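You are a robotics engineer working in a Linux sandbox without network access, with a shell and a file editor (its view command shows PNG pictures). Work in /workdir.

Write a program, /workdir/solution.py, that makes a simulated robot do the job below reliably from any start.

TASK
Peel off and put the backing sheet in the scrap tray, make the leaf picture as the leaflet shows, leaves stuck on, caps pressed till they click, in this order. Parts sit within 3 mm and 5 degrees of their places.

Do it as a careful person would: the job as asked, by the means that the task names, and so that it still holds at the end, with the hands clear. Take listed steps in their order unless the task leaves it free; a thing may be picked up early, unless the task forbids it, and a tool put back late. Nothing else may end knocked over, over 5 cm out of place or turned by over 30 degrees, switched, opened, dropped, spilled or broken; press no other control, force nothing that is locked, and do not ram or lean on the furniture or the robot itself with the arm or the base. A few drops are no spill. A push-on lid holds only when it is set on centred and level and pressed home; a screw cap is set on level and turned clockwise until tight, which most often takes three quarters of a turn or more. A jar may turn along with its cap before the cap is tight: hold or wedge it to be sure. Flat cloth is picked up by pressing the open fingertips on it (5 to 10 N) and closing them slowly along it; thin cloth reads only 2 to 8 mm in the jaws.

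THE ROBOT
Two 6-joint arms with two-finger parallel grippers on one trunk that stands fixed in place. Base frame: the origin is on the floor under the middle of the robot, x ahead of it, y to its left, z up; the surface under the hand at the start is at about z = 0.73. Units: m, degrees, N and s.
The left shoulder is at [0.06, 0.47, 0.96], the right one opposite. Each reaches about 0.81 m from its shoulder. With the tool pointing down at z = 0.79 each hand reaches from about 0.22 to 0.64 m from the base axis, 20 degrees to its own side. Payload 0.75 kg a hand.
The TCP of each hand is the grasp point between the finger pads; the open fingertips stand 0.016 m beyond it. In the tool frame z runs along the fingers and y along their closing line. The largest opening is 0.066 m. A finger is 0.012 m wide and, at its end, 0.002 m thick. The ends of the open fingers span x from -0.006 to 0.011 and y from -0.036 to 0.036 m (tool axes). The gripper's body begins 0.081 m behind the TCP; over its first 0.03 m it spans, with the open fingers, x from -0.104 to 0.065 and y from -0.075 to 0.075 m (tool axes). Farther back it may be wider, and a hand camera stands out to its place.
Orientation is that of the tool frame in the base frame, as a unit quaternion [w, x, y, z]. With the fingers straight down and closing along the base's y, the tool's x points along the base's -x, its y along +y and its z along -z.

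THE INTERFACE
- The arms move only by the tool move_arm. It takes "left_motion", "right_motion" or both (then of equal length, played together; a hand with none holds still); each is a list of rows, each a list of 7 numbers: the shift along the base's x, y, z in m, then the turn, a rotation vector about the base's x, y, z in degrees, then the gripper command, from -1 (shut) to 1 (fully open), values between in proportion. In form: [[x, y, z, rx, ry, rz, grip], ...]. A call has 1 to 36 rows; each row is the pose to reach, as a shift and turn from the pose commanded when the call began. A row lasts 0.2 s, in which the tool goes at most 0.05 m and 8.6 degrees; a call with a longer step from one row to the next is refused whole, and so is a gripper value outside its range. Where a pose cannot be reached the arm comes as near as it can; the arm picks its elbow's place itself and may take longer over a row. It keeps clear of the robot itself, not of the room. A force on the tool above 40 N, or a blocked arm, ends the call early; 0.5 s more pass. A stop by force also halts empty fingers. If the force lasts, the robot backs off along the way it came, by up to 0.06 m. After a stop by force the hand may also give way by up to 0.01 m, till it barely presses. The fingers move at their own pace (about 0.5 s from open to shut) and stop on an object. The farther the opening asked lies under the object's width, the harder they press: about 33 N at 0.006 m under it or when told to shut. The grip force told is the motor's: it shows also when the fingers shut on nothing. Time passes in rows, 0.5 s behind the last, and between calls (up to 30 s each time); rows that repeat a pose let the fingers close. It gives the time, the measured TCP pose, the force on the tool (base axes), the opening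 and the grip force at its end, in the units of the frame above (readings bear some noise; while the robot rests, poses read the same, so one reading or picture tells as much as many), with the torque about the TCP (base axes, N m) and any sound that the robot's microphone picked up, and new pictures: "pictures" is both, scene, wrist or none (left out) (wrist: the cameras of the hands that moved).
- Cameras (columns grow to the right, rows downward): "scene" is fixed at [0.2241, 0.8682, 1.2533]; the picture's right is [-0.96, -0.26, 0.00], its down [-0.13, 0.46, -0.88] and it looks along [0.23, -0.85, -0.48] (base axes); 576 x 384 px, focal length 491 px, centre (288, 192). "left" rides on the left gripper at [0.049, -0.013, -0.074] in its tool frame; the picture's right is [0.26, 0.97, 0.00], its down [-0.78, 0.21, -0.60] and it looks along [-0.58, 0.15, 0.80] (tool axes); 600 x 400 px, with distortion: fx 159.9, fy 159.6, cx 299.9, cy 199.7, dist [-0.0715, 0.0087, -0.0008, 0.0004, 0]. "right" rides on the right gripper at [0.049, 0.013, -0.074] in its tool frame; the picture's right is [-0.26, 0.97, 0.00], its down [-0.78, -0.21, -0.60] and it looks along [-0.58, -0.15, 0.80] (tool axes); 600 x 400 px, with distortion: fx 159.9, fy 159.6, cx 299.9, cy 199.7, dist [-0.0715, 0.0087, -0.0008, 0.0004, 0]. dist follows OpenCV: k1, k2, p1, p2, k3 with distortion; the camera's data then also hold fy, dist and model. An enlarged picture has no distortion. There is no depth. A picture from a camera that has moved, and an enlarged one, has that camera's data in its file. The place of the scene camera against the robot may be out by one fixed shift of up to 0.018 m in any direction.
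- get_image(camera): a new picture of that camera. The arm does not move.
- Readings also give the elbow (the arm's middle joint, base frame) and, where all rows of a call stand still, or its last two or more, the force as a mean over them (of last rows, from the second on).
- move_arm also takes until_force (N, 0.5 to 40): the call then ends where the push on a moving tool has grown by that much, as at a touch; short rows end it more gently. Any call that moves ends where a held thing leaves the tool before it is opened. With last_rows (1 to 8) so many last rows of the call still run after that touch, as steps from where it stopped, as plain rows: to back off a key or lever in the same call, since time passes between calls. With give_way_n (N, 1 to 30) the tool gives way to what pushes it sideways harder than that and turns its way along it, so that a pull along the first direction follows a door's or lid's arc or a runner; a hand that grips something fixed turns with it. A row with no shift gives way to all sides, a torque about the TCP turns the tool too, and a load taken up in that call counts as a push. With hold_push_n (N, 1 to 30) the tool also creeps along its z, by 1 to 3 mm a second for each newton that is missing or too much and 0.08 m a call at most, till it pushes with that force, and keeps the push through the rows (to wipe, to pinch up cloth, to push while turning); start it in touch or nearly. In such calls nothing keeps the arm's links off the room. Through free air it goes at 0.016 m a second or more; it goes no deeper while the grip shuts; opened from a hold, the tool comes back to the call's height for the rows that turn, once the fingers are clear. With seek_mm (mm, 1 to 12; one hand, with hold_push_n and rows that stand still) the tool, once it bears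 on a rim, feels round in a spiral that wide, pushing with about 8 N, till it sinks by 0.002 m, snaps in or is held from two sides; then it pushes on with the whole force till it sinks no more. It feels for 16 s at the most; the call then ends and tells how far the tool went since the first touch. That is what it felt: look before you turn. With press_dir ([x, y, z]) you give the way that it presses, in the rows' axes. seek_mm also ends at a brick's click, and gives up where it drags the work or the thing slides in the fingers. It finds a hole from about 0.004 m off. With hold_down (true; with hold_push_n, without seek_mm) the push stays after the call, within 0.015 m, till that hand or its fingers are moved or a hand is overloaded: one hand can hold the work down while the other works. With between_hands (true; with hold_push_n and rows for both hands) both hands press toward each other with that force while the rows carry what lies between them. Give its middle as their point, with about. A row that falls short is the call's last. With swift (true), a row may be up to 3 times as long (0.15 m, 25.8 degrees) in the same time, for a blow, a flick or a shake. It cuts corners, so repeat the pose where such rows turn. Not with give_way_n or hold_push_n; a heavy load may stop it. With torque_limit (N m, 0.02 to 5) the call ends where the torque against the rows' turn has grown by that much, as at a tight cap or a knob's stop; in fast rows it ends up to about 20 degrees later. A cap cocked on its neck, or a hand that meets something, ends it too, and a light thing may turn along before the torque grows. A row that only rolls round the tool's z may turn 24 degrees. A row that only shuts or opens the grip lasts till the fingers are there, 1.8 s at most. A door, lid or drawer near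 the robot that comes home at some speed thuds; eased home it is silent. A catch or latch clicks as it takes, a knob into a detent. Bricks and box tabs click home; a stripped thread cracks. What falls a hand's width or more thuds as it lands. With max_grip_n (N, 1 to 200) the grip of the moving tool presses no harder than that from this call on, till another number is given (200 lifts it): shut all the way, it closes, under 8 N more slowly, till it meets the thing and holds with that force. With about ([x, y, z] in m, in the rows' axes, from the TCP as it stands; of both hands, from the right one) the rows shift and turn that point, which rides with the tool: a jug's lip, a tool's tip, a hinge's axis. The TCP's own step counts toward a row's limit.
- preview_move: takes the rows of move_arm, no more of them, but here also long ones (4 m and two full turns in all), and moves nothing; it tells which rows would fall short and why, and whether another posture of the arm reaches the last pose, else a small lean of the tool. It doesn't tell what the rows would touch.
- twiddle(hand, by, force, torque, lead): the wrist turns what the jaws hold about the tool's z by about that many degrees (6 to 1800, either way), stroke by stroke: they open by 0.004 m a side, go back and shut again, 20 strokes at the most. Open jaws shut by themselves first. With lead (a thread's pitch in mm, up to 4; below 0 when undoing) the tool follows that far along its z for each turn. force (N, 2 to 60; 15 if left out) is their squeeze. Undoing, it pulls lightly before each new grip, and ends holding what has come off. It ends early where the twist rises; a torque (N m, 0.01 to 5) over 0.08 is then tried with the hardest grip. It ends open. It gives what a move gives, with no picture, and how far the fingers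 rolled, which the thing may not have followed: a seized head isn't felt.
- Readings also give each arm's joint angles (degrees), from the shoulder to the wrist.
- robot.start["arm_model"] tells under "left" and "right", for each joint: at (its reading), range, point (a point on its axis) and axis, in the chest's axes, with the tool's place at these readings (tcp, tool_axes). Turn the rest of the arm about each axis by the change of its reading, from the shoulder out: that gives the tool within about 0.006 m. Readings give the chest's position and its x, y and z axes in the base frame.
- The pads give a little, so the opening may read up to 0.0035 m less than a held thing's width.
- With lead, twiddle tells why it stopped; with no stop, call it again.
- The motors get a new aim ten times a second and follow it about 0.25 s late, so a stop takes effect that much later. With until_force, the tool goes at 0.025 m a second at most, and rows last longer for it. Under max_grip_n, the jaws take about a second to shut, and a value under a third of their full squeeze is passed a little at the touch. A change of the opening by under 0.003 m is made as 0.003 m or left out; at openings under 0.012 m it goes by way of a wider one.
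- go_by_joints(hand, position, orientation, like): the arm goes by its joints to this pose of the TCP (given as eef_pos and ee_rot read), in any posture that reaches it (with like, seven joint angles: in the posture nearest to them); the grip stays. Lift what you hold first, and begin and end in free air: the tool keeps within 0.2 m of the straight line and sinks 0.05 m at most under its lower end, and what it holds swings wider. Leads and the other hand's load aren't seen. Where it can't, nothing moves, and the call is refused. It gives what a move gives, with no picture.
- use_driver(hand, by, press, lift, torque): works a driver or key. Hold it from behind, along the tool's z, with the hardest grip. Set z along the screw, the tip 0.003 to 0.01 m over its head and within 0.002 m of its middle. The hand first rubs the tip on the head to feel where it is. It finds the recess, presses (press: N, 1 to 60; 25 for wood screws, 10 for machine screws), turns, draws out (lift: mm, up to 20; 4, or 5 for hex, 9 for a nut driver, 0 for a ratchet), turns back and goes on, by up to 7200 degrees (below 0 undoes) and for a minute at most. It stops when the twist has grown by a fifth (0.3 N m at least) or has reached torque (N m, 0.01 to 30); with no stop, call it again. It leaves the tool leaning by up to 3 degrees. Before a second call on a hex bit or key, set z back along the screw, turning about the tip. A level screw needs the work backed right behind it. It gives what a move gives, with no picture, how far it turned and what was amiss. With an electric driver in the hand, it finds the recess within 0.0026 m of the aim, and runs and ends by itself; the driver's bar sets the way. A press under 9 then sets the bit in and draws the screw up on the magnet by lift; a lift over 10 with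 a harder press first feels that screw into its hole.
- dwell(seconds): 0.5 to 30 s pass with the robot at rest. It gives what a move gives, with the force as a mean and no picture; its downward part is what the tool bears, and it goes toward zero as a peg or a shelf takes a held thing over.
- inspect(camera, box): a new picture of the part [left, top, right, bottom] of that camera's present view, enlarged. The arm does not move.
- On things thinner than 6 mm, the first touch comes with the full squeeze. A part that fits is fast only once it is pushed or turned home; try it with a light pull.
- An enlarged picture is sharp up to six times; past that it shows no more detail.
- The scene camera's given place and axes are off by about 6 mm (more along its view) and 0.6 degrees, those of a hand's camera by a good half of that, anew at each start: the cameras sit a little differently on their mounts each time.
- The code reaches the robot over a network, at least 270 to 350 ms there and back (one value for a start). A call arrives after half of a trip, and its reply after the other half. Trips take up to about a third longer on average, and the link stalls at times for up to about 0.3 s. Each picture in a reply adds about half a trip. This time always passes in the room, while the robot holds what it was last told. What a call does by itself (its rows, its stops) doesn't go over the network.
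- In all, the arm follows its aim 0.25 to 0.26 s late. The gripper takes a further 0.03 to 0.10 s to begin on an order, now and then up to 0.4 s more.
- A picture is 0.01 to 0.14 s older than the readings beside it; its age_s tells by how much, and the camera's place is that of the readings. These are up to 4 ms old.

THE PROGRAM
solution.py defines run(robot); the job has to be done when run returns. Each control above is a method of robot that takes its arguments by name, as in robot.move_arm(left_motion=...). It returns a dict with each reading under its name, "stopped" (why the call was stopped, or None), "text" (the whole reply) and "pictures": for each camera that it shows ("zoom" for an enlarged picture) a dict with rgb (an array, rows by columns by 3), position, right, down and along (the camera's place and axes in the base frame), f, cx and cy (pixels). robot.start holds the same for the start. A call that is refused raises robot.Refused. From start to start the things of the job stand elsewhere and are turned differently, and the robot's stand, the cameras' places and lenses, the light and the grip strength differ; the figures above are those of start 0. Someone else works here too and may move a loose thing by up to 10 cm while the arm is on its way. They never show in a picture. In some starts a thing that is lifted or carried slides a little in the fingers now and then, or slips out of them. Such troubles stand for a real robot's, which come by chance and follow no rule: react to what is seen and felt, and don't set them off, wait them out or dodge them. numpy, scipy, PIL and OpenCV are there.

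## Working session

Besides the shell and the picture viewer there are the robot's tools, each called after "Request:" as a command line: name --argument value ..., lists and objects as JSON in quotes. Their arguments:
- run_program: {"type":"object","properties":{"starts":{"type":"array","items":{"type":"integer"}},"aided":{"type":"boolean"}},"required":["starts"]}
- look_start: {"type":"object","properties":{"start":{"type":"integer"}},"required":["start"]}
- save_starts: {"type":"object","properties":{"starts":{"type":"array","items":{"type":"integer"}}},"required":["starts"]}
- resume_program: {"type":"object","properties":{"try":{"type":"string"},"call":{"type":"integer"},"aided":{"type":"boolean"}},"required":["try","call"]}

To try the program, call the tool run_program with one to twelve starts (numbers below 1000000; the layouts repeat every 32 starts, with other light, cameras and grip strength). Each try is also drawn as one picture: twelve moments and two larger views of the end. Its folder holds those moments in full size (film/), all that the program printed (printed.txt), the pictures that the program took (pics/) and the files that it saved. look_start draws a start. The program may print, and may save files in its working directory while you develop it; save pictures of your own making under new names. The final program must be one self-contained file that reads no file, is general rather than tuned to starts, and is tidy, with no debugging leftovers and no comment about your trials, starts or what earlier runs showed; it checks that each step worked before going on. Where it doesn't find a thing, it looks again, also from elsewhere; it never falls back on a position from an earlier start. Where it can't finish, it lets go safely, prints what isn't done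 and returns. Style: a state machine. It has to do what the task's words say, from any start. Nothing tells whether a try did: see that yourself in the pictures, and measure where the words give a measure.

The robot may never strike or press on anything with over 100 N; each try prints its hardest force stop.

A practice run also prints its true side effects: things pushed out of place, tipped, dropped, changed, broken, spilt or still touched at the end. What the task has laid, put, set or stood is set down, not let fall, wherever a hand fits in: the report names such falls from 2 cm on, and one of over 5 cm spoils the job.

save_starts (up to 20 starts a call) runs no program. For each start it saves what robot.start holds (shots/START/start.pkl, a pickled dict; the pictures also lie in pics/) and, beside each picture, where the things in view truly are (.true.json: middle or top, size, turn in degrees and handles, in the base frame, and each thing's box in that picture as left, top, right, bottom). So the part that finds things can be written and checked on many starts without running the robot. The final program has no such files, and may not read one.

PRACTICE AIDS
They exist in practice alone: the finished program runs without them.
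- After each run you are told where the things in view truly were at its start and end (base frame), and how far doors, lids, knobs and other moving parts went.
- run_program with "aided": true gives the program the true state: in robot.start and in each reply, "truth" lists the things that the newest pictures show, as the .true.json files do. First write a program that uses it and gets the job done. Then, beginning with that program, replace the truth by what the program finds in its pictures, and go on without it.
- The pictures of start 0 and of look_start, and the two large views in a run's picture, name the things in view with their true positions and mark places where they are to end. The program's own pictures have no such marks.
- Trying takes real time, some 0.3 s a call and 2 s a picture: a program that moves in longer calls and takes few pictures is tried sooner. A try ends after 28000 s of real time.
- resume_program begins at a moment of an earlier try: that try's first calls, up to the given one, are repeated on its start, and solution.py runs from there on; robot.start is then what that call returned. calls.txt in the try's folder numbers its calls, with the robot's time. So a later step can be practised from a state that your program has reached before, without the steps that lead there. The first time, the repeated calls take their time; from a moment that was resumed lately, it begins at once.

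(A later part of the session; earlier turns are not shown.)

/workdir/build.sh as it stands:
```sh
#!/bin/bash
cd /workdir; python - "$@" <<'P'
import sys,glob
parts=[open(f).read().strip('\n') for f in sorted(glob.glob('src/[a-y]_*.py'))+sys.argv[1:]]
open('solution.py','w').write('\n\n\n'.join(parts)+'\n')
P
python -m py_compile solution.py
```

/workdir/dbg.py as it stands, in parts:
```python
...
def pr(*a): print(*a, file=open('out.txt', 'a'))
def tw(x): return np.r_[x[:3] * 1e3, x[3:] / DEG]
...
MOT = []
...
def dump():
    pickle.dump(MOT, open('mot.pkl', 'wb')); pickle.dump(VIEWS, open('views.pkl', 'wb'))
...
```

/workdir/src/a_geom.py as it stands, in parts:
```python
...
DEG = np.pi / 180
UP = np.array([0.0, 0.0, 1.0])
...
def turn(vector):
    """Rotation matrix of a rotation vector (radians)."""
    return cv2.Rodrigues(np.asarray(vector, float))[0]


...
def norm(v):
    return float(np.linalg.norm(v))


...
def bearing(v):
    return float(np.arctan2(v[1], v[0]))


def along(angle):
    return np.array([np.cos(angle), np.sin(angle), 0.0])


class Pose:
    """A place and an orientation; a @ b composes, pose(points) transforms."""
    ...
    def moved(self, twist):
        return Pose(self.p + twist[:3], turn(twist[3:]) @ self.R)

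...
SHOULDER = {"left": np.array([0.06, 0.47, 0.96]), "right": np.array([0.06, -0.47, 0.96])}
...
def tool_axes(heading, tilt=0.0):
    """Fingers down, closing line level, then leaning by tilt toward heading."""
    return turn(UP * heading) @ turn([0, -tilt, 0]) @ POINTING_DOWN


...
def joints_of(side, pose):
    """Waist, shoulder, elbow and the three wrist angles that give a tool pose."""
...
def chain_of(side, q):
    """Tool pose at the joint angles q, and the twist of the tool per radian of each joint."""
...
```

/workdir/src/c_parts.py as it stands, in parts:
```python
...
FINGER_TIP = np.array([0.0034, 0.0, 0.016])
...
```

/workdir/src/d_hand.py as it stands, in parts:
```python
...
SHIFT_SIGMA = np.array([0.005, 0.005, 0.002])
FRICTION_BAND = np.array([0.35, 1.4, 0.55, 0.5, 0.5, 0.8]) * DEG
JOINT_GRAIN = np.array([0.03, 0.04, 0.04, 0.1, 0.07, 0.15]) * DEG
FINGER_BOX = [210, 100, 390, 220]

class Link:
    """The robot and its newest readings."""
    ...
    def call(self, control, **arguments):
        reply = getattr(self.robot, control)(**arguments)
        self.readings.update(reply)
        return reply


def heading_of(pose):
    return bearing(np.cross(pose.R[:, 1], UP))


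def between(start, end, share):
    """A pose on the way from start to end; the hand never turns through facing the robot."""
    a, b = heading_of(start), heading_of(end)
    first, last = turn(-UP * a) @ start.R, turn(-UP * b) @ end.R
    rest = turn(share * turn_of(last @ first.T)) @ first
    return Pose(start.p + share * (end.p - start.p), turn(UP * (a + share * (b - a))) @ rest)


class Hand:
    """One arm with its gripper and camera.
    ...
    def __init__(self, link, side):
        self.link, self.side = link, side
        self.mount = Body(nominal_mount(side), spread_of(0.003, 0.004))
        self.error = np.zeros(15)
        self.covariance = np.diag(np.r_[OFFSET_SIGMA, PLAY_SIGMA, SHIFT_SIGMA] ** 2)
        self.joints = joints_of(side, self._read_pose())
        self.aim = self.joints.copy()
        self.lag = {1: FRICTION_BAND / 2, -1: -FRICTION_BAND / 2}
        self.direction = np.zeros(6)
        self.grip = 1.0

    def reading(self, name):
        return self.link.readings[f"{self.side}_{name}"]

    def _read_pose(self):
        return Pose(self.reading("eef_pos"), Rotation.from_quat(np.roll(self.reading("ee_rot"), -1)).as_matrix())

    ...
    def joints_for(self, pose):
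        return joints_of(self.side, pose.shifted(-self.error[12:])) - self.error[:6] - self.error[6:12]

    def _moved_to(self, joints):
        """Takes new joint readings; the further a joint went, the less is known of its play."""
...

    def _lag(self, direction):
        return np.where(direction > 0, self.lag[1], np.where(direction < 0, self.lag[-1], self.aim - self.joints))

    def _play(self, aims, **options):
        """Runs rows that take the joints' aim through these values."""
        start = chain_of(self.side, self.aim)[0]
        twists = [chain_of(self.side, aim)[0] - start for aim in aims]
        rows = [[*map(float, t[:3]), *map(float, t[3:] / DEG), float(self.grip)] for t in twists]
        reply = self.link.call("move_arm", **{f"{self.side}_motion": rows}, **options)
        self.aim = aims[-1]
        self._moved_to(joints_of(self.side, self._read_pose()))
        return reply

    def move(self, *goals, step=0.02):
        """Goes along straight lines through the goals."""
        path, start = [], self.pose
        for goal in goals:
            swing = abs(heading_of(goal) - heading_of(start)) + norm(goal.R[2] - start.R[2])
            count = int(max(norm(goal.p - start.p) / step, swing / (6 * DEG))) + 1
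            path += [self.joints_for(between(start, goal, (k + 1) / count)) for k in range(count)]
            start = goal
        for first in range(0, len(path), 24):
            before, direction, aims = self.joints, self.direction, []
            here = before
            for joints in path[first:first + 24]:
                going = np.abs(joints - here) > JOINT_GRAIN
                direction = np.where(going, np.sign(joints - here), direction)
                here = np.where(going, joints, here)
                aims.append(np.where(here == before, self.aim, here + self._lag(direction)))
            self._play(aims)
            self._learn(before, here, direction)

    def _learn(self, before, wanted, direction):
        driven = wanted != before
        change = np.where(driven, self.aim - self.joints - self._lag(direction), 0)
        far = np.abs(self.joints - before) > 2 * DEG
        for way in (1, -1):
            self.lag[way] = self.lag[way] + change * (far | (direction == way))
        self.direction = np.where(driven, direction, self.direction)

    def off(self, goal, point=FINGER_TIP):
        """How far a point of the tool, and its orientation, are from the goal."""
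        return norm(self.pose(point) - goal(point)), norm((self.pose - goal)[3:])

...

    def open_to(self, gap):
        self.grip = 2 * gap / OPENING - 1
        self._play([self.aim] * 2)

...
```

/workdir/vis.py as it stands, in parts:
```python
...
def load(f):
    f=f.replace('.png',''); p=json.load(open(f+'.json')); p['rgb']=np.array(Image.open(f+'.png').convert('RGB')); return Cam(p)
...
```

```bash
cd /workdir; python - <<'E'
import re
s=open('src/d_hand.py').read()
a=s.index('    def _lag(self, direction):'); b=s.index('    def open_to(')
new='''    def _play(self, aims, **options):
        """Runs rows that take the joints' aim through these values."""
        start = chain_of(self.side, self.aim)[0]
        twists = [chain_of(self.side, aim)[0] - start for aim in aims]
        rows = [[*map(float, t[:3]), *map(float, t[3:] / DEG), float(self.grip)] for t in twists]
        reply = self.link.call("move_arm", **{f"{self.side}_motion": rows}, **options)
        self.aim = aims[-1]
        self._moved_to(joints_of(self.side, self._read_pose()))
        return reply

    def _drive(self, path, **options):
        """Takes the joints along the path, aiming ahead of each by its friction."""
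        before, here, slack, aims = self.joints, self.joints, self.slack, []
        offset = self.aim - before - slack
        for joints in path:
            going = np.abs(joints - here) > JOINT_GRAIN / 4
            slack = np.where(going, np.sign(joints - here) * friction(joints), slack)
            here = np.where(going, joints, here)
            aims.append(here + offset + slack)
        reply = self._play(aims, **options)
        went = self.joints - before
        slid = (np.abs(went) > JOINT_GRAIN) & (len(path) == 1)
        slack = np.where(slid, np.sign(went) * np.inf, slack + (here - self.joints) * (len(path) == 1))
        self.slack = np.clip(slack, -friction(self.joints), friction(self.joints))
        return reply

    def move(self, *goals, step=0.02):
        """Goes along straight lines through the goals, easing into the last."""
        path, start = [], self.pose
        for goal in goals:
            swing = abs(heading_of(goal) - heading_of(start)) + norm(goal.R[2] - start.R[2])
            count = int(max(norm(goal.p - start.p) / step, swing / (6 * DEG))) + 1
            shares = np.r_[np.arange(1, count), count - np.array([0.4, 0.12, 0])] / count
            path += [self.joints_for(between(start, goal, share)) for share in shares]
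            start = goal
        for rows in np.array_split(path, len(path) // 25 + 1):
            self._drive(rows)

    def miss(self, goal, point, weights):
        """The weighted shift of a point of the tool, and turn, that are left to go."""
        return np.r_[goal(point) - self.pose(point), (goal - self.pose)[3:]] / weights

    def nudge(self, goal, point, weights):
        """One small step toward the goal. Joints whose turning back costs more than it gains are left out."""
        pose, jacobian = chain_of(self.side, self.joints)
        effect = np.vstack([jacobian[:3] + np.cross(jacobian[3:].T, pose.R @ point).T, jacobian[3:]]) / weights[:, None]
        wanted, best = self.miss(goal, point, weights), (np.inf, None)
        for used in np.ndindex((2,) * 6):
            columns = effect * used
            step = np.linalg.solve(columns.T @ columns + np.eye(6) * DAMP, columns.T @ wanted)
            taken_up = np.where(used, np.sign(step) * friction(self.joints) - self.slack, 0)
            travel = norm(jacobian[:3] @ (step + taken_up))
            cost = norm(wanted - effect @ step) ** 2 + norm(effect * taken_up * UNSURE) ** 2 \\
                + norm(AIM_NOISE / weights[:3]) ** 2 * (1 - np.exp(-travel / 0.004))
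            if cost < best[0] and any(used):
                best = (cost, step)
        return self._drive([self.joints + GAIN * best[1]])

    def settle(self, goal, point=FINGER_TIP, across=0.0007, height=0.001, angle=1.0 * DEG, tries=10):
        """Steps a point of the tool to the goal, within these tolerances."""
        weights = np.array([across, across, height, angle, angle, angle])
        for _ in range(tries):
            if norm(self.miss(goal, point, weights)) < 1:
                return True
            self.nudge(goal, point, weights)
        return norm(self.miss(goal, point, weights)) < 1

'''
s=s[:a]+new+s[b:]
s=s.replace('''        self.lag = {1: FRICTION_BAND / 2, -1: -FRICTION_BAND / 2}
        self.direction = np.zeros(6)
''','''        self.slack = np.zeros(6)
''')
s=s.replace('''FRICTION_BAND = np.array([0.35, 1.4, 0.55, 0.5, 0.5, 0.8]) * DEG
JOINT_GRAIN = np.array([0.03, 0.04, 0.04, 0.1, 0.07, 0.15]) * DEG
''','''JOINT_GRAIN = np.array([0.04, 0.08, 0.12, 0.1, 0.12, 0.15]) * DEG
AIM_NOISE = 0.00075
DAMP = 1e3
UNSURE = 0.1
GAIN = 0.9
BANDS = 0.85
''')
s=s.replace('''def heading_of(pose):''','''def friction(joints):
    """How far each joint trails its aim while it slides."""
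    reach = np.sin(joints[1] + 0.2) + np.sin(joints[1] + joints[2])
    return BANDS * np.array([0.11, 0.2 + 0.43 * reach, 0.55, 0.25, 0.28, 0.13]) * DEG


def heading_of(pose):''')
open('src/d_hand.py','w').write(s)
E
cat > sim.py <<'E'
import lab
from lab import *
class Fake:
    def __init__(s,seed):
        s.rng=np.random.default_rng(seed); s.cmd=Pose((.37,.19,1.01),tool_axes(0)); s.q=joints_of('left',s.cmd); s.n=np.zeros(6); s.k=1+.08*s.rng.normal(size=6); s.calls=0; s.start=s.read(); s.f=s.q.copy()
    def read(s):
        p=chain_of('left',s.q)[0]; qq=np.roll(Rotation.from_matrix(p.R).as_quat(),1)
        return {'left_eef_pos':np.round(p.p+s.rng.normal(size=3)*5e-5,4),'left_ee_rot':np.round(qq,3),'stopped':None}
    def move_arm(s,left_motion):
        s.calls+=1; c0=s.cmd; prev=np.zeros(6)
        for r in left_motion+[left_motion[-1]]*3:
            r=np.r_[r[:3],np.array(r[3:6])*DEG]
            for a in (.5,1):
                c=c0.moved(prev+(r-prev)*a); d=c-s.cmd; tr=norm(d[:3])+norm(d[3:])*.1; rho=np.exp(-tr/.004)
                s.n=s.n*rho+np.sqrt(1-rho**2)*s.rng.normal(size=6)*np.r_[[.00055]*3,[.12*DEG]*3]; s.cmd=c
                s.f+=.5*(joints_of('left',c.moved(s.n))-s.f)
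                reach=np.sin(s.q[1]+.2)+np.sin(s.q[1]+s.q[2]); b=np.array([.11,.2+.43*reach,.55,.25,.28,.13])*DEG*s.k
                g=np.array([0,.9*(reach-1.5),.3*(reach-1.5),0,0,0])*DEG
                s.q=np.clip(s.q,s.f+g-b,s.f+g+b)
            prev=r
        return s.read()
def at(r,tilt,z,head):
    Rm=tool_axes(head,tilt*DEG); return Pose(SHOULDER['left']*[1,1,0]+r*along(head)+UP*z-Rm@FINGER_TIP,Rm)
def trial(n=40,**kw):
    res=[]
    for seed in range(n):
        f=Fake(seed); L=Hand(Link(f),'left'); rng=np.random.default_rng(seed)
        r=rng.uniform(.45,.69); t=np.interp(r,[.55,.69],[0,32]); head=rng.uniform(-60,-30)*DEG
        L.move(at(r,t,.86,head),at(r,t,.82,head)); row=[]
        for z in (.82,.814,.811):
            c=f.calls; g=at(r,t,z,head); ok=L.settle(g,**kw); row+=[f.calls-c,ok]
        res.append(row)
    return np.mean(res,0)
if __name__=='__main__':
    print(trial())
    for k,vs in (('DAMP',(1e2,1e4,3e4)),('UNSURE',(0,.2)),('GAIN',(.7,1)),('BANDS',(.7,1.)),('AIM_NOISE',(0,.0012))):
        v0=getattr(lab,k)
        for v in vs: setattr(lab,k,v); print(k,v,trial())
        setattr(lab,k,v0)
E
time python sim.py
```

```text
[4.75 0.85 6.   0.6  7.8  0.35]
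DAMP 100.0 [4.67 0.82 6.8  0.53 7.78 0.35]
DAMP 10000.0 [5.33 0.75 7.12 0.42 6.9  0.42]
DAMP 30000.0 [5.7  0.78 7.3  0.38 6.97 0.42]
UNSURE 0 [4.72 0.85 6.35 0.6  6.1  0.7 ]
UNSURE 0.2 [5.8  0.62 7.05 0.42 8.03 0.33]
GAIN 0.7 [5.17 0.8  6.22 0.68 6.17 0.55]
GAIN 1 [4.97 0.8  6.8  0.53 8.3  0.25]
BANDS 0.7 [3.9  0.85 5.15 0.78 6.4  0.5 ]
BANDS 1.0 [5.2  0.68 8.05 0.35 7.42 0.38]
AIM_NOISE 0 [4.4  0.82 6.75 0.5  6.45 0.57]
AIM_NOISE 0.0012 [6.35 0.57 7.42 0.4  7.92 0.25]/workdir/src/d_hand.py:113: RuntimeWarning: invalid value encountered in multiply
  slack = np.where(slid, np.sign(went) * np.inf, slack + (here - self.joints) * (len(path) == 1))

real	0m57.396s
user	0m57.523s
sys	0m0.056s
```

```bash
cd /workdir; cat > exp.py <<'E'
def run(robot):
    link = Link(robot); L, R = Hand(link, 'left'), Hand(link, 'right')
    def at(h, r, tilt, z):
        head = (-40 if h is L else 40) * DEG; Rm = tool_axes(head, tilt * DEG)
        return Pose(SHOULDER[h.side] * [1, 1, 0] + r * along(head) + UP * z - Rm @ FINGER_TIP, Rm)
    R.move(Pose((0.3, -0.45, 0.98), tool_axes(0)))
    L.move(at(L, 0.55, 20, 0.86)); base = L.aim.copy()
    b = friction(base)
    L._play([base + b * s for s in (3, 3, -2.5, -2.5, 2, 2, -1.6, -1.6, 1.3, 1.3, -1.1, -1.1, .9, .9, -.7, -.7, .4, 0)])
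    def step(d, rows=1):
        p = chain_of('left', L.aim)[0]
        L._play([joints_of('left', p.moved(np.array(d) * (k + 1) / rows)) for k in range(rows)]); L._play([L.aim] * 5)
        F = turn(UP * 40 * DEG) @ L.reading('mean force')
        return F, (L.joints - base) / DEG
    for name, d, rows in (('z .1', [0, 0, 1e-4, 0, 0, 0], 1), ('z .3', [0, 0, 3e-4, 0, 0, 0], 1), ('z 1', [0, 0, 1e-3, 0, 0, 0], 1), ('z 2', [0, 0, 2e-3, 0, 0, 0], 1), ('z 5', [0, 0, 5e-3, 0, 0, 0], 1), ('z 5 x20', [0, 0, 5e-3, 0, 0, 0], 20), ('pitch .2', [0, 0, 0, .13 * DEG, .15 * DEG, 0], 1)):
        out = [step(np.array(d) * (1, -1)[k % 2], rows) for k in range(12)]
        pr(name, '\n Fr', np.array([o[0][0] for o in out]), '\n Ft', np.array([o[0][1] for o in out]), '\n q3', np.array([o[1][2] for o in out]), '\n q1', np.array([o[1][0] for o in out]))
    dump()
E
sed -i 's/np.sign(went) \* np.inf/np.sign(went)/' src/d_hand.py; ./build.sh dbg.py exp.py
```

```text
(no output)
```

Request:
run_program --starts '[0]'

```text
start 0: the program crashed; ended at 9 s after 3 calls; force stops 0; side effects: none; picture: runs/014_start0/film.png
truly, at the start (base frame, m): backing sheet middle [0.56, 0.072, 0.761], turned -90.0 degrees; scrap tray top [0.56, -0.173, 0.743], turned -90.0 degrees; inked leaf middle [0.39, 0.117, 0.75], turned -102.0 degrees; inked leaf middle [0.39, 0.207, 0.75], turned -75.0 degrees; inked leaf middle [0.39, -0.063, 0.75], turned -82.0 degrees; inked leaf middle [0.39, 0.027, 0.75], turned -110.0 degrees; window frame middle [0.56, 0.322, 0.743], turned -88.0 degrees; corner cap middle [0.423, 0.286, 0.745], turned -113.0 degrees; corner cap middle [0.312, 0.375, 0.736], turned 9.0 degrees; corner cap middle [0.39, -0.188, 0.745], turned -23.0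 degrees; corner cap middle [0.334, -0.277, 0.745], turned 160.0 degrees; picture work board middle [0.5, 0.072, 0.738], turned -90.0 degrees; foil panel middle [0.56, 0.072, 0.751], turned -90.0 degrees; scrap tray middle [0.56, -0.173, 0.749], turned -90.0 degrees
truly, at the end (base frame, m): backing sheet middle [0.56, 0.072, 0.761], turned -90.0 degrees; scrap tray top [0.56, -0.173, 0.743], turned -90.0 degrees; inked leaf middle [0.39, 0.117, 0.75], turned -102.0 degrees; inked leaf middle [0.39, 0.207, 0.75], turned -75.0 degrees; inked leaf middle [0.39, -0.063, 0.75], turned -82.0 degrees; inked leaf middle [0.39, 0.027, 0.75], turned -110.0 degrees; window frame middle [0.56, 0.322, 0.743], turned -88.0 degrees; corner cap middle [0.423, 0.286, 0.745], turned -113.0 degrees; corner cap middle [0.312, 0.375, 0.736], turned 9.0 degrees; corner cap middle [0.39, -0.188, 0.745], turned -23.0 degrees; corner cap middle [0.334, -0.277, 0.745], turned 160.0 degrees; picture work board middle [0.5, 0.072, 0.738], turned -90.0 degrees; foil panel middle [0.56, 0.072, 0.751], turned -90.0 degrees; scrap tray middle [0.56, -0.173, 0.749], turned -90.0 degrees; leaf picture leaflet middle [0.818, 0.063, 0.863], turned -89.0 degrees
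Traceback (most recent call last):
  File "solution.py", line 734, in run
    L._play([base + b * s for s in (3, 3, -2.5, -2.5, 2, 2, -1.6, -1.6, 1.3, 1.3, -1.1, -1.1, .9, .9, -.7, -.7, .4, 0)])
    ~~~~~~~^^^^^^^^^^^^^^^^^^^^^^^^^^^^^^^^^^^^^^^^^^^^^^^^^^^^^^^^^^^^^^^^^^^^^^^^^^^^^^^^^^^^^^^^^^^^^^^^^^^^^^^^^^^^^
  File "solution.py", line 709, in _play1
    r = _play0(self, aims, **o)
  File "solution.py", line 587, in _play
    reply = self.link.call("move_arm", **{f"{self.side}_motion": rows}, **options)
  File "solution.py", line 515, in call
    reply = getattr(self.robot, control)(**arguments)
Refused: row 3 steps farther than a row can; nothing moved
```

```bash
cd /workdir; cat runs/014*/out.txt
```

```text
cat: 'runs/014*/out.txt': No such file or directory
```

```bash
cd /workdir; sed -i 's/for s in (3, 3, -2.5, -2.5, 2, 2, -1.6/for s in (2, 2, 0, -2, -2, 0, 1.8, 1.8, 0, -1.6/' exp.py; ./build.sh dbg.py exp.py
```

```text
(no output)
```

Request:
run_program --starts '[0]'

```text
start 0: the program ran to its end; ended at 300 s after 171 calls; force stops 0; side effects: none; picture: runs/015_start0/film.png
truly, at the start (base frame, m): backing sheet middle [0.56, 0.072, 0.761], turned -90.0 degrees; scrap tray top [0.56, -0.173, 0.743], turned -90.0 degrees; inked leaf middle [0.39, 0.117, 0.75], turned -102.0 degrees; inked leaf middle [0.39, 0.207, 0.75], turned -75.0 degrees; inked leaf middle [0.39, -0.063, 0.75], turned -82.0 degrees; inked leaf middle [0.39, 0.027, 0.75], turned -110.0 degrees; window frame middle [0.56, 0.322, 0.743], turned -88.0 degrees; corner cap middle [0.423, 0.286, 0.745], turned -113.0 degrees; corner cap middle [0.312, 0.375, 0.736], turned 9.0 degrees; corner cap middle [0.39, -0.188, 0.745], turned -23.0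 degrees; corner cap middle [0.334, -0.277, 0.745], turned 160.0 degrees; picture work board middle [0.5, 0.072, 0.738], turned -90.0 degrees; foil panel middle [0.56, 0.072, 0.751], turned -90.0 degrees; scrap tray middle [0.56, -0.173, 0.749], turned -90.0 degrees
truly, at the end (base frame, m): backing sheet middle [0.56, 0.072, 0.761], turned -90.0 degrees; scrap tray top [0.56, -0.173, 0.743], turned -90.0 degrees; inked leaf middle [0.39, 0.117, 0.75], turned -102.0 degrees; inked leaf middle [0.39, 0.207, 0.75], turned -75.0 degrees; inked leaf middle [0.39, -0.063, 0.75], turned -82.0 degrees; inked leaf middle [0.39, 0.027, 0.75], turned -110.0 degrees; window frame middle [0.56, 0.322, 0.743], turned -88.0 degrees; corner cap middle [0.423, 0.286, 0.745], turned -113.0 degrees; corner cap middle [0.312, 0.375, 0.736], turned 9.0 degrees; corner cap middle [0.39, -0.188, 0.745], turned -23.0 degrees; corner cap middle [0.334, -0.277, 0.745], turned 160.0 degrees; picture work board middle [0.5, 0.072, 0.738], turned -90.0 degrees; foil panel middle [0.56, 0.072, 0.751], turned -90.0 degrees; scrap tray middle [0.56, -0.173, 0.749], turned -90.0 degrees; leaf picture leaflet middle [0.818, 0.063, 0.863], turned -89.0 degrees
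```

```bash
cd /workdir; cat runs/015*/out.txt
```

```text
z .1 
 Fr [-2.3  -6.18 -4.88 -4.22  1.95 -2.56 -1.98 -1.63 -1.16 -0.89  3.32  0.51] 
 Ft [-0.29 -0.38 -0.4  -0.18 -0.07  0.15  0.03 -0.03  0.    0.18  0.03 -0.41] 
 q3 [0.33 0.3  0.26 0.19 0.21 0.21 0.18 0.17 0.15 0.15 0.2  0.24] 
 q1 [0.28 0.29 0.28 0.29 0.28 0.28 0.27 0.27 0.26 0.26 0.26 0.25]
z .3 
 Fr [ 4.34  3.53  4.66  3.93 -3.48 -3.12 -2.49 -2.16 -1.9  -1.5  -1.14 -1.06] 
 Ft [-0.07 -0.17 -0.   -0.22  0.01  0.06 -0.24 -0.07 -0.03 -0.07  0.1  -0.17] 
 q3 [0.17 0.23 0.33 0.33 0.27 0.22 0.16 0.11 0.18 0.18 0.14 0.14] 
 q1 [0.27 0.27 0.28 0.28 0.28 0.28 0.28 0.3  0.29 0.29 0.29 0.29]
z 1 
 Fr [-0.07  4.29  0.44 -4.37  3.78  5.08 -0.09  1.37 -3.54 -3.06 -2.15 -0.21] 
 Ft [-0.29  0.31 -0.45 -0.39 -0.12 -0.15  0.11 -0.12 -0.02  0.03  0.02 -0.03] 
 q3 [0.14 0.09 0.11 0.05 0.07 0.17 0.17 0.17 0.14 0.08 0.05 0.04] 
 q1 [0.29 0.3  0.31 0.31 0.3  0.3  0.3  0.3  0.31 0.31 0.3  0.3 ]
z 2 
 Fr [-5.26 -2.41 -1.32  0.34 -0.82 -2.69  3.57 -0.3   0.54  4.68  3.88  5.26] 
 Ft [-0.14 -0.09  0.14  0.08  0.23  0.04  0.13  0.19 -0.15  0.14  0.02  0.03] 
 q3 [ 0.15  0.08  0.05  0.03  0.02 -0.02  0.03  0.02  0.04  0.09  0.16  0.25] 
 q1 [0.31 0.32 0.31 0.3  0.3  0.3  0.3  0.29 0.3  0.3  0.3  0.29]
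z 5 
 Fr [ 1.05  3.75 -0.58  1.76 -0.21  3.78  2.47  3.25 -4.89  1.4  -5.6   0.77] 
 Ft [-0.04 -0.02 -0.35 -0.13 -0.16  0.1  -0.07  0.02 -0.04  0.1  -0.08 -0.07] 
 q3 [0.14 0.14 0.27 0.26 0.24 0.2  0.22 0.21 0.17 0.17 0.14 0.07] 
 q1 [0.24 0.27 0.25 0.28 0.27 0.28 0.27 0.28 0.28 0.27 0.33 0.31]
z 5 x20 
 Fr [-4.48  3.13 -2.89  1.64 -0.35  1.24 -3.87 -3.86  2.59  0.47  1.49 -0.79] 
 Ft [ 0.27  0.08  0.08  0.16 -0.2  -0.12 -0.14 -0.07  0.19  0.03  0.03  0.12] 
 q3 [ 0.01  0.09  0.02  0.07  0.1   0.16  0.17  0.02 -0.04  0.13  0.06  0.01] 
 q1 [0.31 0.31 0.32 0.31 0.25 0.3  0.29 0.32 0.3  0.32 0.3  0.29]
pitch .2 
 Fr [-0.68 -5.79 -0.67  2.3   2.96  3.25  2.86  2.11  1.84  1.25  0.99  0.8 ] 
 Ft [ 0.33 -0.16 -0.23  0.27 -0.03  0.13  0.05 -0.02  0.13 -0.15  0.01  0.11] 
 q3 [ 0.01  0.12  0.1  -0.    0.12  0.18  0.24  0.28  0.31  0.2   0.25  0.25] 
 q1 [0.28 0.3  0.33 0.3  0.31 0.31 0.32 0.27 0.27 0.28 0.28 0.29]
```

```bash
cd /workdir; python - <<'E'
s=open('src/d_hand.py').read()
s=s.replace('''            cost = norm(wanted - effect @ step) ** 2 + norm(effect * taken_up * UNSURE) ** 2 \\
                + norm(AIM_NOISE / weights[:3]) ** 2 * (1 - np.exp(-travel / 0.004))
''','''            left = norm(wanted - effect @ step)
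            cost = left ** 2 + 100 * max(left - LEFT, 0) + norm(effect * taken_up * UNSURE) ** 2 + travel / TRAVEL
''').replace('AIM_NOISE = 0.00075','LEFT = 0.7\nTRAVEL = 0.003')
open('src/d_hand.py','w').write(s)
s=open('sim.py').read()
a=s.index('                c=c0.moved'); b=s.index('                s.f+=')
s=s[:a]+'''                c=c0.moved(prev+(r-prev)*a); s.cmd=c
                if norm(c.p-s.at)>.0015: s.at=c.p; s.n=s.rng.normal(size=6)*np.r_[[.00055]*3,[.1*DEG]*3]
'''+s[b:]
s=s.replace('s.f=s.q.copy()','s.f=s.q.copy(); s.at=s.cmd.p').replace('s.q=np.clip(s.q,s.f+g-b,s.f+g+b)','s.q=np.clip(s.q+(s.f+g-s.q)*.1/22,s.f+g-b,s.f+g+b)')
s=s.replace("('AIM_NOISE',(0,.0012))","('LEFT',(.4,.85)),('TRAVEL',(.001,.01))").replace('n=40','n=30')
open('sim.py','w').write(s)
E
time python sim.py
```

```text
[3.2  0.93 4.2  0.87 4.97 0.83]
DAMP 100.0 [3.5  0.93 4.17 0.97 4.93 0.9 ]
DAMP 10000.0 [3.07 0.97 4.6  0.87 5.23 0.83]
DAMP 30000.0 [3.4  1.   4.93 0.87 4.37 0.93]
UNSURE 0 [3.2  0.93 3.87 0.93 4.17 0.93]
UNSURE 0.2 [3.43 0.9  4.57 0.9  4.6  0.87]
GAIN 0.7 [3.43 0.93 4.37 0.9  4.7  0.97]
GAIN 1 [3.93 0.87 4.97 0.9  5.3  0.93]
BANDS 0.7 [2.03 1.   4.07 0.9  4.47 0.9 ]
BANDS 1.0 [3.73 0.97 4.37 0.87 3.83 0.93]
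LEFT 0.4 [3.2  1.   3.37 0.97 4.63 0.93]
LEFT 0.85 [3.2  0.97 4.73 0.87 4.87 0.97]
TRAVEL 0.001 [3.27 0.93 4.37 0.93 4.33 1.  ]
TRAVEL 0.01 [3.33 0.93 4.23 0.87 4.63 0.87]
real	0m30.180s
user	0m30.312s
sys	0m0.048s
```

```bash
cd /workdir; cat > exp.py <<'E'
def plain(self, goal, point, weights):
    e = self.joints_for(goal) - self.joints
    return self._drive([self.joints + 0.8 * e * (np.abs(e) > JOINT_GRAIN)])
def run(robot):
    link = Link(robot); L, R = Hand(link, 'left'), Hand(link, 'right')
    R.move(Pose((0.3, -0.45, 0.98), tool_axes(0)))
    def at(r, tilt, z, head=-40 * DEG):
        Rm = tool_axes(head, tilt * DEG)
        return Pose(SHOULDER['left'] * [1, 1, 0] + r * along(head) + UP * z - Rm @ FINGER_TIP, Rm)
    L.move(at(0.55, 20, 0.86)); sub = Hand.nudge
    for name, f, P in (('sub', sub, dict(LEFT=0.5, BANDS=0.85, UNSURE=0.03, GAIN=0.85)), ('sub.7', sub, dict(BANDS=0.7)), ('sub1', sub, dict(BANDS=1.0)), ('plain', plain, dict(BANDS=0.8))):
        globals().update(P); Hand.nudge = f; rng = np.random.default_rng(0); N = []
        for k in range(6):
            r = rng.uniform(0.5, 0.69); t = np.interp(r, [0.5, 0.69], [0, 34]); head = rng.uniform(-60, -30) * DEG
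            L.move(at(r, t, 0.86, head), at(r, t, 0.82, head)); e0 = tw(L.pose - at(r, t, 0.82, head))[:3]; row = []
            for z in (0.82, 0.814, 0.811):
                n = len(MOT); g = at(r, t, z, head); ok = L.settle(g); row.append(len(MOT) - n + 5 * (not ok))
            pr(name, round(r, 2), e0, row); N.append(row)
            L.move(at(r, t, 0.86, head))
        pr(name, np.mean(N, 0))
    dump()
E
./build.sh dbg.py exp.py
```

```text
(no output)
```

Request:
run_program --starts '[0]'

```text
start 0: the program ran to its end; ended at 661 s after 537 calls; force stops 0; side effects: none; picture: runs/016_start0/film.png
truly, at the start (base frame, m): backing sheet middle [0.56, 0.072, 0.761], turned -90.0 degrees; scrap tray top [0.56, -0.173, 0.743], turned -90.0 degrees; inked leaf middle [0.39, 0.117, 0.75], turned -102.0 degrees; inked leaf middle [0.39, 0.207, 0.75], turned -75.0 degrees; inked leaf middle [0.39, -0.063, 0.75], turned -82.0 degrees; inked leaf middle [0.39, 0.027, 0.75], turned -110.0 degrees; window frame middle [0.56, 0.322, 0.743], turned -88.0 degrees; corner cap middle [0.423, 0.286, 0.745], turned -113.0 degrees; corner cap middle [0.312, 0.375, 0.736], turned 9.0 degrees; corner cap middle [0.39, -0.188, 0.745], turned -23.0 degrees; corner cap middle [0.334, -0.277, 0.745], turned 160.0 degrees; picture work board middle [0.5, 0.072, 0.738], turned -90.0 degrees; foil panel middle [0.56, 0.072, 0.751], turned -90.0 degrees; scrap tray middle [0.56, -0.173, 0.749], turned -90.0 degrees
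truly, at the end (base frame, m): backing sheet middle [0.56, 0.072, 0.761], turned -90.0 degrees; scrap tray top [0.56, -0.173, 0.743], turned -90.0 degrees; inked leaf middle [0.39, 0.117, 0.75], turned -102.0 degrees; inked leaf middle [0.39, 0.207, 0.75], turned -75.0 degrees; inked leaf middle [0.39, -0.063, 0.75], turned -82.0 degrees; inked leaf middle [0.39, 0.027, 0.75], turned -110.0 degrees; window frame middle [0.56, 0.322, 0.743], turned -88.0 degrees; corner cap middle [0.423, 0.286, 0.745], turned -113.0 degrees; corner cap middle [0.312, 0.375, 0.736], turned 9.0 degrees; corner cap middle [0.39, -0.188, 0.745], turned -23.0 degrees; corner cap middle [0.334, -0.277, 0.745], turned 160.0 degrees; scrap tray middle [0.56, -0.173, 0.749], turned -90.0 degrees; picture work board middle [0.5, 0.072, 0.738], turned -90.0 degrees; foil panel middle [0.56, 0.072, 0.751], turned -90.0 degrees
```

```bash
cd /workdir; cat runs/016*/out.txt
```

```text
sub 0.62 [ 1.25  2.39 -3.43] [1, 15, 15]
sub 0.51 [0.38 0.73 4.72] [15, 15, 2]
sub 0.65 [-2.58  0.02 -2.25] [15, 9, 15]
sub 0.62 [-1.24  1.35  2.33] [15, 15, 8]
sub 0.6 [-1.74  0.25  2.15] [7, 1, 15]
sub 0.66 [-2.69  0.45 -1.14] [15, 2, 15]
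sub [11.33  9.5  11.67]
sub.7 0.62 [-0.35  0.49  5.27] [2, 15, 6]
sub.7 0.51 [1.48 0.43 6.62] [5, 6, 2]
sub.7 0.65 [-2.48 -0.88  1.55] [4, 2, 1]
sub.7 0.62 [-0.64  1.55  5.03] [9, 5, 15]
sub.7 0.6 [-1.04 -0.95  5.55] [4, 5, 1]
sub.7 0.66 [-1.19  0.05  5.96] [8, 6, 9]
sub.7 [5.33 6.5  5.67]
sub1 0.62 [2.35 3.49 1.77] [15, 15, 15]
sub1 0.51 [ 1.18  3.73 -0.18] [2, 15, 10]
sub1 0.65 [-5.38 -0.58 -8.95] [7, 15, 15]
sub1 0.62 [-1.44  2.35  0.03] [5, 7, 7]
sub1 0.6 [-2.04  1.45 -1.25] [5, 15, 2]
sub1 0.66 [-3.69  0.65 -3.84] [4, 15, 5]
sub1 [ 6.33 13.67  9.  ]
plain 0.62 [-1.05  1.79 -0.33] [2, 9, 7]
plain 0.51 [-0.02  0.23  5.42] [9, 4, 3]
plain 0.65 [-1.18  2.12 -3.45] [7, 10, 4]
plain 0.62 [0.56 0.45 4.13] [15, 2, 1]
plain 0.6 [0.26 0.25 2.35] [6, 15, 8]
plain 0.66 [-2.59  0.95  1.36] [6, 15, 15]
plain [7.5  9.17 6.33]
```

```bash
cd /workdir; python - <<'E'
from lab import *
M=[m for m in pickle.load(open('runs/016_start0/mot.pkl','rb')) if m['side']=='left']
def tip(q): 
    p=chain_of('left',q)[0](FINGER_TIP); d=p-SHOULDER['left']; return np.array([np.hypot(*d[:2]),bearing(d)*.6,p[2]])*1e3
for m in M[2:38]:
    F=turn(-UP*m['q'][0])@m['F'][:3]
    print(len(m['aims']),'dA',np.clip((m['aims'][-1]-m['a0'])/DEG,-9,9)[:5],'dq',np.clip((m['q']-m['q0'])/DEG,-9,9)[:5],'lag',((m['aims'][-1]-m['q'])/DEG)[:5],np.round(tip(m['q']),1),np.round(F,0))
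E
```

```text
1 dA [-0.19  0.   -1.49  0.    1.  ] dq [-0.26  0.04 -0.69  0.12  0.65] lag [-0.37  0.45 -1.19  1.11  0.24] [ 621.1 -543.6  819.6] [-16.   1.   0.]
1 dA [ 0.21  0.52  0.   -0.52 -0.81] dq [ 0.    0.66 -0.27 -0.34 -0.18] lag [-0.16  0.31 -0.92  0.92 -0.38] [ 621.5 -544.5  814.4] [-13.  -1.   2.]
1 dA [ 0.07 -1.78  1.25  0.   -0.29] dq [ 0.06  0.04  0.62 -0.16 -0.71] lag [-0.14 -1.51 -0.29  1.08  0.04] [ 620.6 -544.3  811. ] [19. -1. -4.]
1 dA [-0.2  -0.25  0.    0.71  0.55] dq [-0.01 -0.39  0.44  0.41 -0.11] lag [-0.34 -1.37 -0.73  1.39  0.69] [ 619.6 -543.2  812.6] [18. -1. -4.]
1 dA [-0.02 -0.08  0.    0.   -0.75] dq [ 0.04 -0.06  0.04  0.23  0.12] lag [-0.4  -1.4  -0.77  1.16 -0.18] [ 619.1 -542.2  812.8] [ 3. -0. -5.]
1 dA [-0.11 -0.05  0.    0.   -0.89] dq [-0.18 -0.03 -0.07  0.52 -0.59] lag [-0.33 -1.42 -0.7   0.65 -0.48] [ 621.7 -542.7  814.3] [ 1. -1. -4.]
1 dA [ 0.   -0.05  0.13 -0.7   0.  ] dq [ 0.06 -0.07  0.1  -1.06 -0.65] lag [-0.39 -1.4  -0.67  1.    0.17] [ 623.6 -545.   815.3] [ 9.  0. -6.]
1 dA [ 0.11 -0.2   0.5   0.    0.  ] dq [ 0.   -0.29  0.63 -0.16 -0.12] lag [-0.28 -1.31 -0.8   1.16  0.29] [ 621.4 -545.4  814.7] [20. -0. -4.]
1 dA [0.09 0.   0.09 0.63 0.  ] dq [ 0.   -0.08  0.04  0.61  0.04] lag [-0.19 -1.23 -0.74  1.19  0.25] [ 621.3 -543.7  815.3] [ 9.  0. -6.]
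1 dA [ 0.04  1.83 -1.12 -0.56  0.71] dq [-0.04  0.02 -0.4  -0.23  0.38] lag [-0.11  0.58 -1.46  0.86  0.58] [ 622.1 -544.7  817.1] [-14.  -0.   1.]
1 dA [ 0.09  0.24 -0.03  0.    0.14] dq [ 0.03  0.17 -0.31 -0.14  0.36] lag [-0.05  0.66 -1.19  0.99  0.36] [ 622.  -544.7  816.7] [-1. -1.  3.]
1 dA [ 0.09  0.45  0.   -0.   -0.56] dq [ 0.15  0.35  0.18  0.06 -0.63] lag [-0.1   0.76 -1.36  0.94  0.43] [ 622.4 -543.   812.6] [-4. -0.  3.]
1 dA [ 0.    0.    0.22 -0.16  0.  ] dq [ 0.04  0.4  -0.29 -0.37  0.46] lag [-0.14  0.36 -0.85  1.14 -0.02] [ 621.3 -543.6  809.5] [-15.  -1.   1.]
1 dA [-0.18  0.   -0.3   0.57  0.5 ] dq [ 0.05  0.11 -0.18  0.69  0.17] lag [-0.38  0.25 -0.97  1.03  0.3 ] [ 621.4 -541.2  809.2] [-4.  0.  2.]
1 dA [-0.38 -1.9   1.11  0.    0.  ] dq [-0.3  -0.21  0.64 -0.16  0.25] lag [-0.46 -1.44 -0.5   1.2   0.05] [ 617.6 -544.8  807.1] [19. -1. -5.]
1 dA [ 0.   -0.23  0.    0.79 -1.1 ] dq [-0.17 -0.25  0.29  1.04 -0.82] lag [-0.29 -1.42 -0.79  0.94 -0.23] [ 619.7 -543.8  809.2] [16. -1. -4.]
1 dA [ 0.33 -0.12  0.   -0.9  -0.23] dq [-0.01 -0.22  0.06 -0.74 -0.53] lag [ 0.05 -1.32 -0.85  0.78  0.07] [ 621.7 -545.8  811.8] [11. -1. -4.]
1 dA [ 0.21  0.    0.18 -0.12  0.  ] dq [ 0.36  0.   -0.05 -0.33  0.  ] lag [-0.1  -1.32 -0.62  0.99  0.07] [ 622.  -542.9  812.1] [18.  0. -3.]
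1 dA [ 0.    0.    0.16 -0.21  0.  ] dq [ 0.01 -0.08  0.13 -0.17 -0.14] lag [-0.11 -1.25 -0.58  0.95  0.21] [ 622.  -543.3  812.3] [18.  1. -4.]
1 dA [-0.23  0.    0.17  0.52  0.  ] dq [-0.    0.02  0.1   0.07  0.03] lag [-0.33 -1.27 -0.52  1.4   0.19] [ 621.3 -543.1  811.4] [14.  0. -4.]
1 dA [-0.05  0.    0.04  0.06  0.  ] dq [-0.01  0.03  0.25  0.42  0.02] lag [-0.38 -1.3  -0.73  1.04  0.17] [ 619.8 -542.1  809.5] [19.  1. -3.]
5 dA [-0.05 -3.21 -5.06 -0.74  8.06] dq [-0.05 -3.   -4.5  -0.65  7.62] lag [-0.38 -1.51 -1.29  0.95  0.61] [ 622.4 -544.4  860.4] [ 3. -0. -6.]
14 dA [-7.61 -4.9   9.    0.73  9.  ] dq [-7.7  -7.04  9.    0.82  9.  ] lag [-0.28  0.63 -0.34  0.86 -0.34] [ 507.4 -622.1  824.7] [-2.  0.  3.]
1 dA [ 0.21  0.45  0.   -0.7  -0.38] dq [-0.01  0.32  0.13 -0.61 -0.63] lag [-0.07  0.76 -0.47  0.78 -0.08] [ 508.2 -624.7  821.3] [3. 1. 3.]
1 dA [0.12 0.12 0.   0.   0.  ] dq [ 0.03  0.29  0.05  0.09 -0.02] lag [ 0.03  0.59 -0.51  0.68 -0.06] [ 507.3 -624.   818.5] [-4. -0.  2.]
1 dA [ 0.07  0.   -1.14  0.    0.74] dq [ 0.08  0.02 -0.7  -0.11  0.63] lag [ 0.01  0.57 -0.95  0.8   0.06] [ 509.1 -623.5  821.7] [-12.  -0.   1.]
1 dA [0.   0.18 0.   0.53 0.17] dq [ 0.18  0.17 -0.19  0.26  0.29] lag [-0.17  0.59 -0.77  1.07 -0.06] [ 508.7 -620.6  821.1] [-13.  -0.   1.]
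1 dA [-0.39  0.    1.14  0.   -0.6 ] dq [-0.19 -0.04  1.01  0.27 -0.7 ] lag [-0.37  0.62 -0.63  0.79  0.04] [ 505.4 -621.5  816.7] [4. 0. 2.]
1 dA [ 0.    0.   -1.51 -0.77  0.85] dq [-0.14  0.03 -0.74 -0.39  0.64] lag [-0.22  0.6  -1.4   0.41  0.24] [ 507.4 -624.6  819.9] [-9.  1. -0.]
1 dA [ 0.3   0.06 -0.08  0.    0.  ] dq [ 0.01  0.02 -0.36 -0.09  0.03] lag [ 0.07  0.64 -1.12  0.51  0.21] [ 509.3 -624.8  821.5] [-10.  -1.  -0.]
1 dA [ 0.14  0.    1.21  0.   -0.54] dq [ 0.21  0.02  0.65 -0.04 -0.16] lag [-0.01  0.63 -0.57  0.54 -0.17] [ 506.  -622.8  818.3] [4. 1. 2.]
1 dA [-0.25  0.   -1.23  0.37  0.53] dq [ 0.01  0.05 -0.29  0.01 -0.02] lag [-0.26  0.57 -1.51  0.91  0.39] [ 507.7 -622.6  819.1] [-10.   0.  -1.]
1 dA [-0.05  0.   -0.14  0.    0.17] dq [ 0.03 -0.01 -0.38  0.01  0.13] lag [-0.34  0.58 -1.27  0.89  0.43] [ 509.4 -622.3  821. ] [-11.   1.   0.]
1 dA [-0.07  0.    2.13  0.   -1.96] dq [-0.02 -0.01  1.54  0.07 -1.62] lag [-0.38  0.59 -0.68  0.82  0.1 ] [ 506.4 -622.2  813.8] [ 4. -0.  2.]
1 dA [-0.08  0.    0.    0.12 -0.29] dq [-0.17  0.02  0.08  0.11 -0.05] lag [-0.29  0.57 -0.76  0.83 -0.15] [ 506.1 -623.6  813.2] [-8.  1.  1.]
1 dA [ 0.23  0.14 -1.12  0.    0.  ] dq [-0.02  0.09 -0.76  0.04 -0.1 ] lag [-0.04  0.62 -1.12  0.79 -0.05] [ 510.8 -623.7  816.1] [-10.  -0.   1.]
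```

```bash
cd /workdir; python - <<'E'
s=open('src/d_hand.py').read()
a=s.index('    def _drive(self'); b=s.index('    def move(')
s=s[:a]+'''    def _drive(self, path, trust, **options):
        """Takes the joints along the path, aiming ahead of each moving one by its friction."""
        here, aims = self.joints, []
        lead = np.zeros(6)
        for joints in path:
            going = np.abs(joints - here) > 0.01 * DEG
            lead = np.where(going, np.sign(joints - here) * friction(joints), lead)
            here = np.where(going, joints, here)
            aims.append(here + self.sag + lead)
        reply = self._play(aims, **options)
        self.sag += trust * (here - self.joints)
        return reply

'''+s[b:]
s=s.replace('self._drive(rows)','self._drive(rows, TRUST_FAR)').replace('self.slack = np.zeros(6)','self.sag = np.zeros(6)')
a=s.index('    def nudge(self'); b=s.index('    def settle(')
s=s[:a]+'''    def nudge(self, goal, point, weights):
        """One small step toward the goal, made with as few joints as will do: each brings its scatter."""
        pose, jacobian = chain_of(self.side, self.joints)
        effect = np.vstack([jacobian[:3] + np.cross(jacobian[3:].T, pose.R @ point).T, jacobian[3:]]) / weights[:, None]
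        wanted, best = self.miss(goal, point, weights), (np.inf, None)
        for used in np.ndindex((2,) * 6):
            columns = effect * used
            step = np.linalg.solve(columns.T @ columns + np.eye(6) * DAMP, columns.T @ wanted)
            left = norm(wanted - effect @ step)
            cost = left ** 2 + 100 * max(left - LEFT, 0) + norm(columns * SCATTER) ** 2
            if cost < best[0]:
                best = (cost, step)
        return self._drive([self.joints + GAIN * best[1]], TRUST)

'''+s[b:]
a=s.index('JOINT_GRAIN ='); b=s.index('FINGER_BOX')
s=s[:a]+'''SCATTER = np.array([0.055, 0.13, 0.25, 0.1, 0.18, 0.12]) * DEG
LEFT = 0.7
DAMP = 1e3
GAIN = 1.0
BANDS = 1.0
SHORT = 0.5
TRUST = 0.3
TRUST_FAR = 0.7
'''+s[b:]
s=s.replace('return BANDS * np.array([0.11, 0.2 + 0.43 * reach, 0.55, 0.25, 0.28, 0.13]) * DEG','return np.array([0.12, 0.2 + 0.43 * reach, 0.5, 0.17, 0.25, 0.12]) * DEG - SHORT * SCATTER')
open('src/d_hand.py','w').write(s)
s=open('sim.py').read()
s=s.replace("if norm(c.p-s.at)>.0015:","if first and s.rng.random()<.85:").replace("            for a in (.5,1):","            for a in (.5,1):\n                first=a==.5 and not r is prev and norm(prev)==0")
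s=s.replace("[.11,.2+.43*reach,.55,.25,.28,.13]","[.12,.2+.43*reach,.52,.18,.26,.13]").replace("[.00055]*3","[.00062]*3")
s=s[:s.index("    for k,vs")]+'''    for k,vs in (('SHORT',(0,1,1.5)),('GAIN',(.8,)),('TRUST',(.15,.5,1)),('TRUST_FAR',(.4,1)),('LEFT',(.4,.85))):
        v0=getattr(lab,k)
        for v in vs: setattr(lab,k,v); print(k,v,trial())
        setattr(lab,k,v0)
'''
open('sim.py','w').write(s.replace('n=30','n=60'))
E
time python sim.py
```

```text
[3.47 1.   3.63 1.   3.2  0.98]
SHORT 0 [3.5  1.   3.48 0.97 3.25 0.98]
SHORT 1 [3.32 1.   3.72 1.   3.22 1.  ]
SHORT 1.5 [3.58 0.97 4.53 0.97 4.17 0.98]
GAIN 0.8 [3.53 1.   3.65 0.95 3.28 0.97]
TRUST 0.15 [3.52 1.   3.5  0.98 3.38 0.98]
TRUST 0.5 [3.58 0.97 3.15 0.97 3.18 0.97]
TRUST 1 [3.5  0.95 3.88 0.93 3.8  0.93]
TRUST_FAR 0.4 [4.05 0.95 3.32 0.97 3.38 0.97]
TRUST_FAR 1 [3.15 1.   3.62 0.97 3.48 0.98]
LEFT 0.4 [3.47 0.98 3.43 1.   3.13 0.97]
LEFT 0.85 [3.58 0.98 3.37 1.   3.17 0.95]
real	0m39.216s
user	0m39.374s
sys	0m0.032s
```

```bash
cd /workdir; python - <<'E'
s=open('exp.py').read()
a=s.index('    for name, f, P in'); b=s.index('        globals()')
s=s[:a]+"    for name, f, P in (('s.5', sub, dict(SHORT=0.5, TRUST_FAR=0.9)), ('s1.2', sub, dict(SHORT=1.2))):\n"+s[b:]
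open('exp.py','w').write(s.replace('range(6)','range(8)'))
E
./build.sh dbg.py exp.py
```

```text
(no output)
```

Request:
run_program --starts '[0]'

```text
start 0: the program ran to its end; ended at 282 s after 211 calls; force stops 0; side effects: none; picture: runs/017_start0/film.png
truly, at the start (base frame, m): backing sheet middle [0.56, 0.072, 0.761], turned -90.0 degrees; scrap tray top [0.56, -0.173, 0.743], turned -90.0 degrees; inked leaf middle [0.39, 0.117, 0.75], turned -102.0 degrees; inked leaf middle [0.39, 0.207, 0.75], turned -75.0 degrees; inked leaf middle [0.39, -0.063, 0.75], turned -82.0 degrees; inked leaf middle [0.39, 0.027, 0.75], turned -110.0 degrees; window frame middle [0.56, 0.322, 0.743], turned -88.0 degrees; corner cap middle [0.423, 0.286, 0.745], turned -113.0 degrees; corner cap middle [0.312, 0.375, 0.736], turned 9.0 degrees; corner cap middle [0.39, -0.188, 0.745], turned -23.0 degrees; corner cap middle [0.334, -0.277, 0.745], turned 160.0 degrees; picture work board middle [0.5, 0.072, 0.738], turned -90.0 degrees; foil panel middle [0.56, 0.072, 0.751], turned -90.0 degrees; scrap tray middle [0.56, -0.173, 0.749], turned -90.0 degrees
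truly, at the end (base frame, m): backing sheet middle [0.56, 0.072, 0.761], turned -90.0 degrees; scrap tray top [0.56, -0.173, 0.743], turned -90.0 degrees; inked leaf middle [0.39, 0.117, 0.75], turned -102.0 degrees; inked leaf middle [0.39, 0.207, 0.75], turned -75.0 degrees; inked leaf middle [0.39, -0.063, 0.75], turned -82.0 degrees; inked leaf middle [0.39, 0.027, 0.75], turned -110.0 degrees; window frame middle [0.56, 0.322, 0.743], turned -88.0 degrees; corner cap middle [0.423, 0.286, 0.745], turned -113.0 degrees; corner cap middle [0.312, 0.375, 0.736], turned 9.0 degrees; corner cap middle [0.39, -0.188, 0.745], turned -23.0 degrees; corner cap middle [0.334, -0.277, 0.745], turned 160.0 degrees; picture work board middle [0.5, 0.072, 0.738], turned -90.0 degrees; foil panel middle [0.56, 0.072, 0.751], turned -90.0 degrees; scrap tray middle [0.56, -0.173, 0.749], turned -90.0 degrees; leaf picture leaflet middle [0.818, 0.063, 0.863], turned -89.0 degrees
```

```bash
cd /workdir; cat runs/017*/out.txt
```

```text
s.5 0.62 [-0.25  2.49 -3.73] [15, 1, 9]
s.5 0.51 [ 0.68 -0.07  2.62] [4, 7, 3]
s.5 0.65 [-3.28  0.12 -5.25] [4, 5, 1]
s.5 0.62 [-0.24  1.15  1.43] [8, 6, 3]
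s.5 0.6 [-1.24  0.95  2.75] [4, 2, 1]
s.5 0.66 [-0.19  2.55 -0.64] [1, 1, 2]
s.5 0.66 [0.49 1.64 0.97] [8, 7, 1]
s.5 0.64 [-0.37  0.55  3.15] [2, 2, 1]
s.5 [5.75 3.88 2.62]
s1.2 0.62 [-0.95  1.19  0.07] [3, 4, 4]
s1.2 0.51 [2.48 0.03 6.02] [3, 7, 5]
s1.2 0.65 [-1.88 -2.48 -0.55] [5, 2, 6]
s1.2 0.62 [2.06 0.85 6.23] [2, 5, 3]
s1.2 0.6 [-0.34 -1.65  5.05] [5, 4, 3]
s1.2 0.66 [0.51 0.75 1.56] [15, 2, 3]
s1.2 0.66 [-1.41  0.14  2.77] [2, 1, 1]
s1.2 0.64 [0.03 0.15 6.45] [1, 2, 1]
s1.2 [4.5  3.38 3.25]
```

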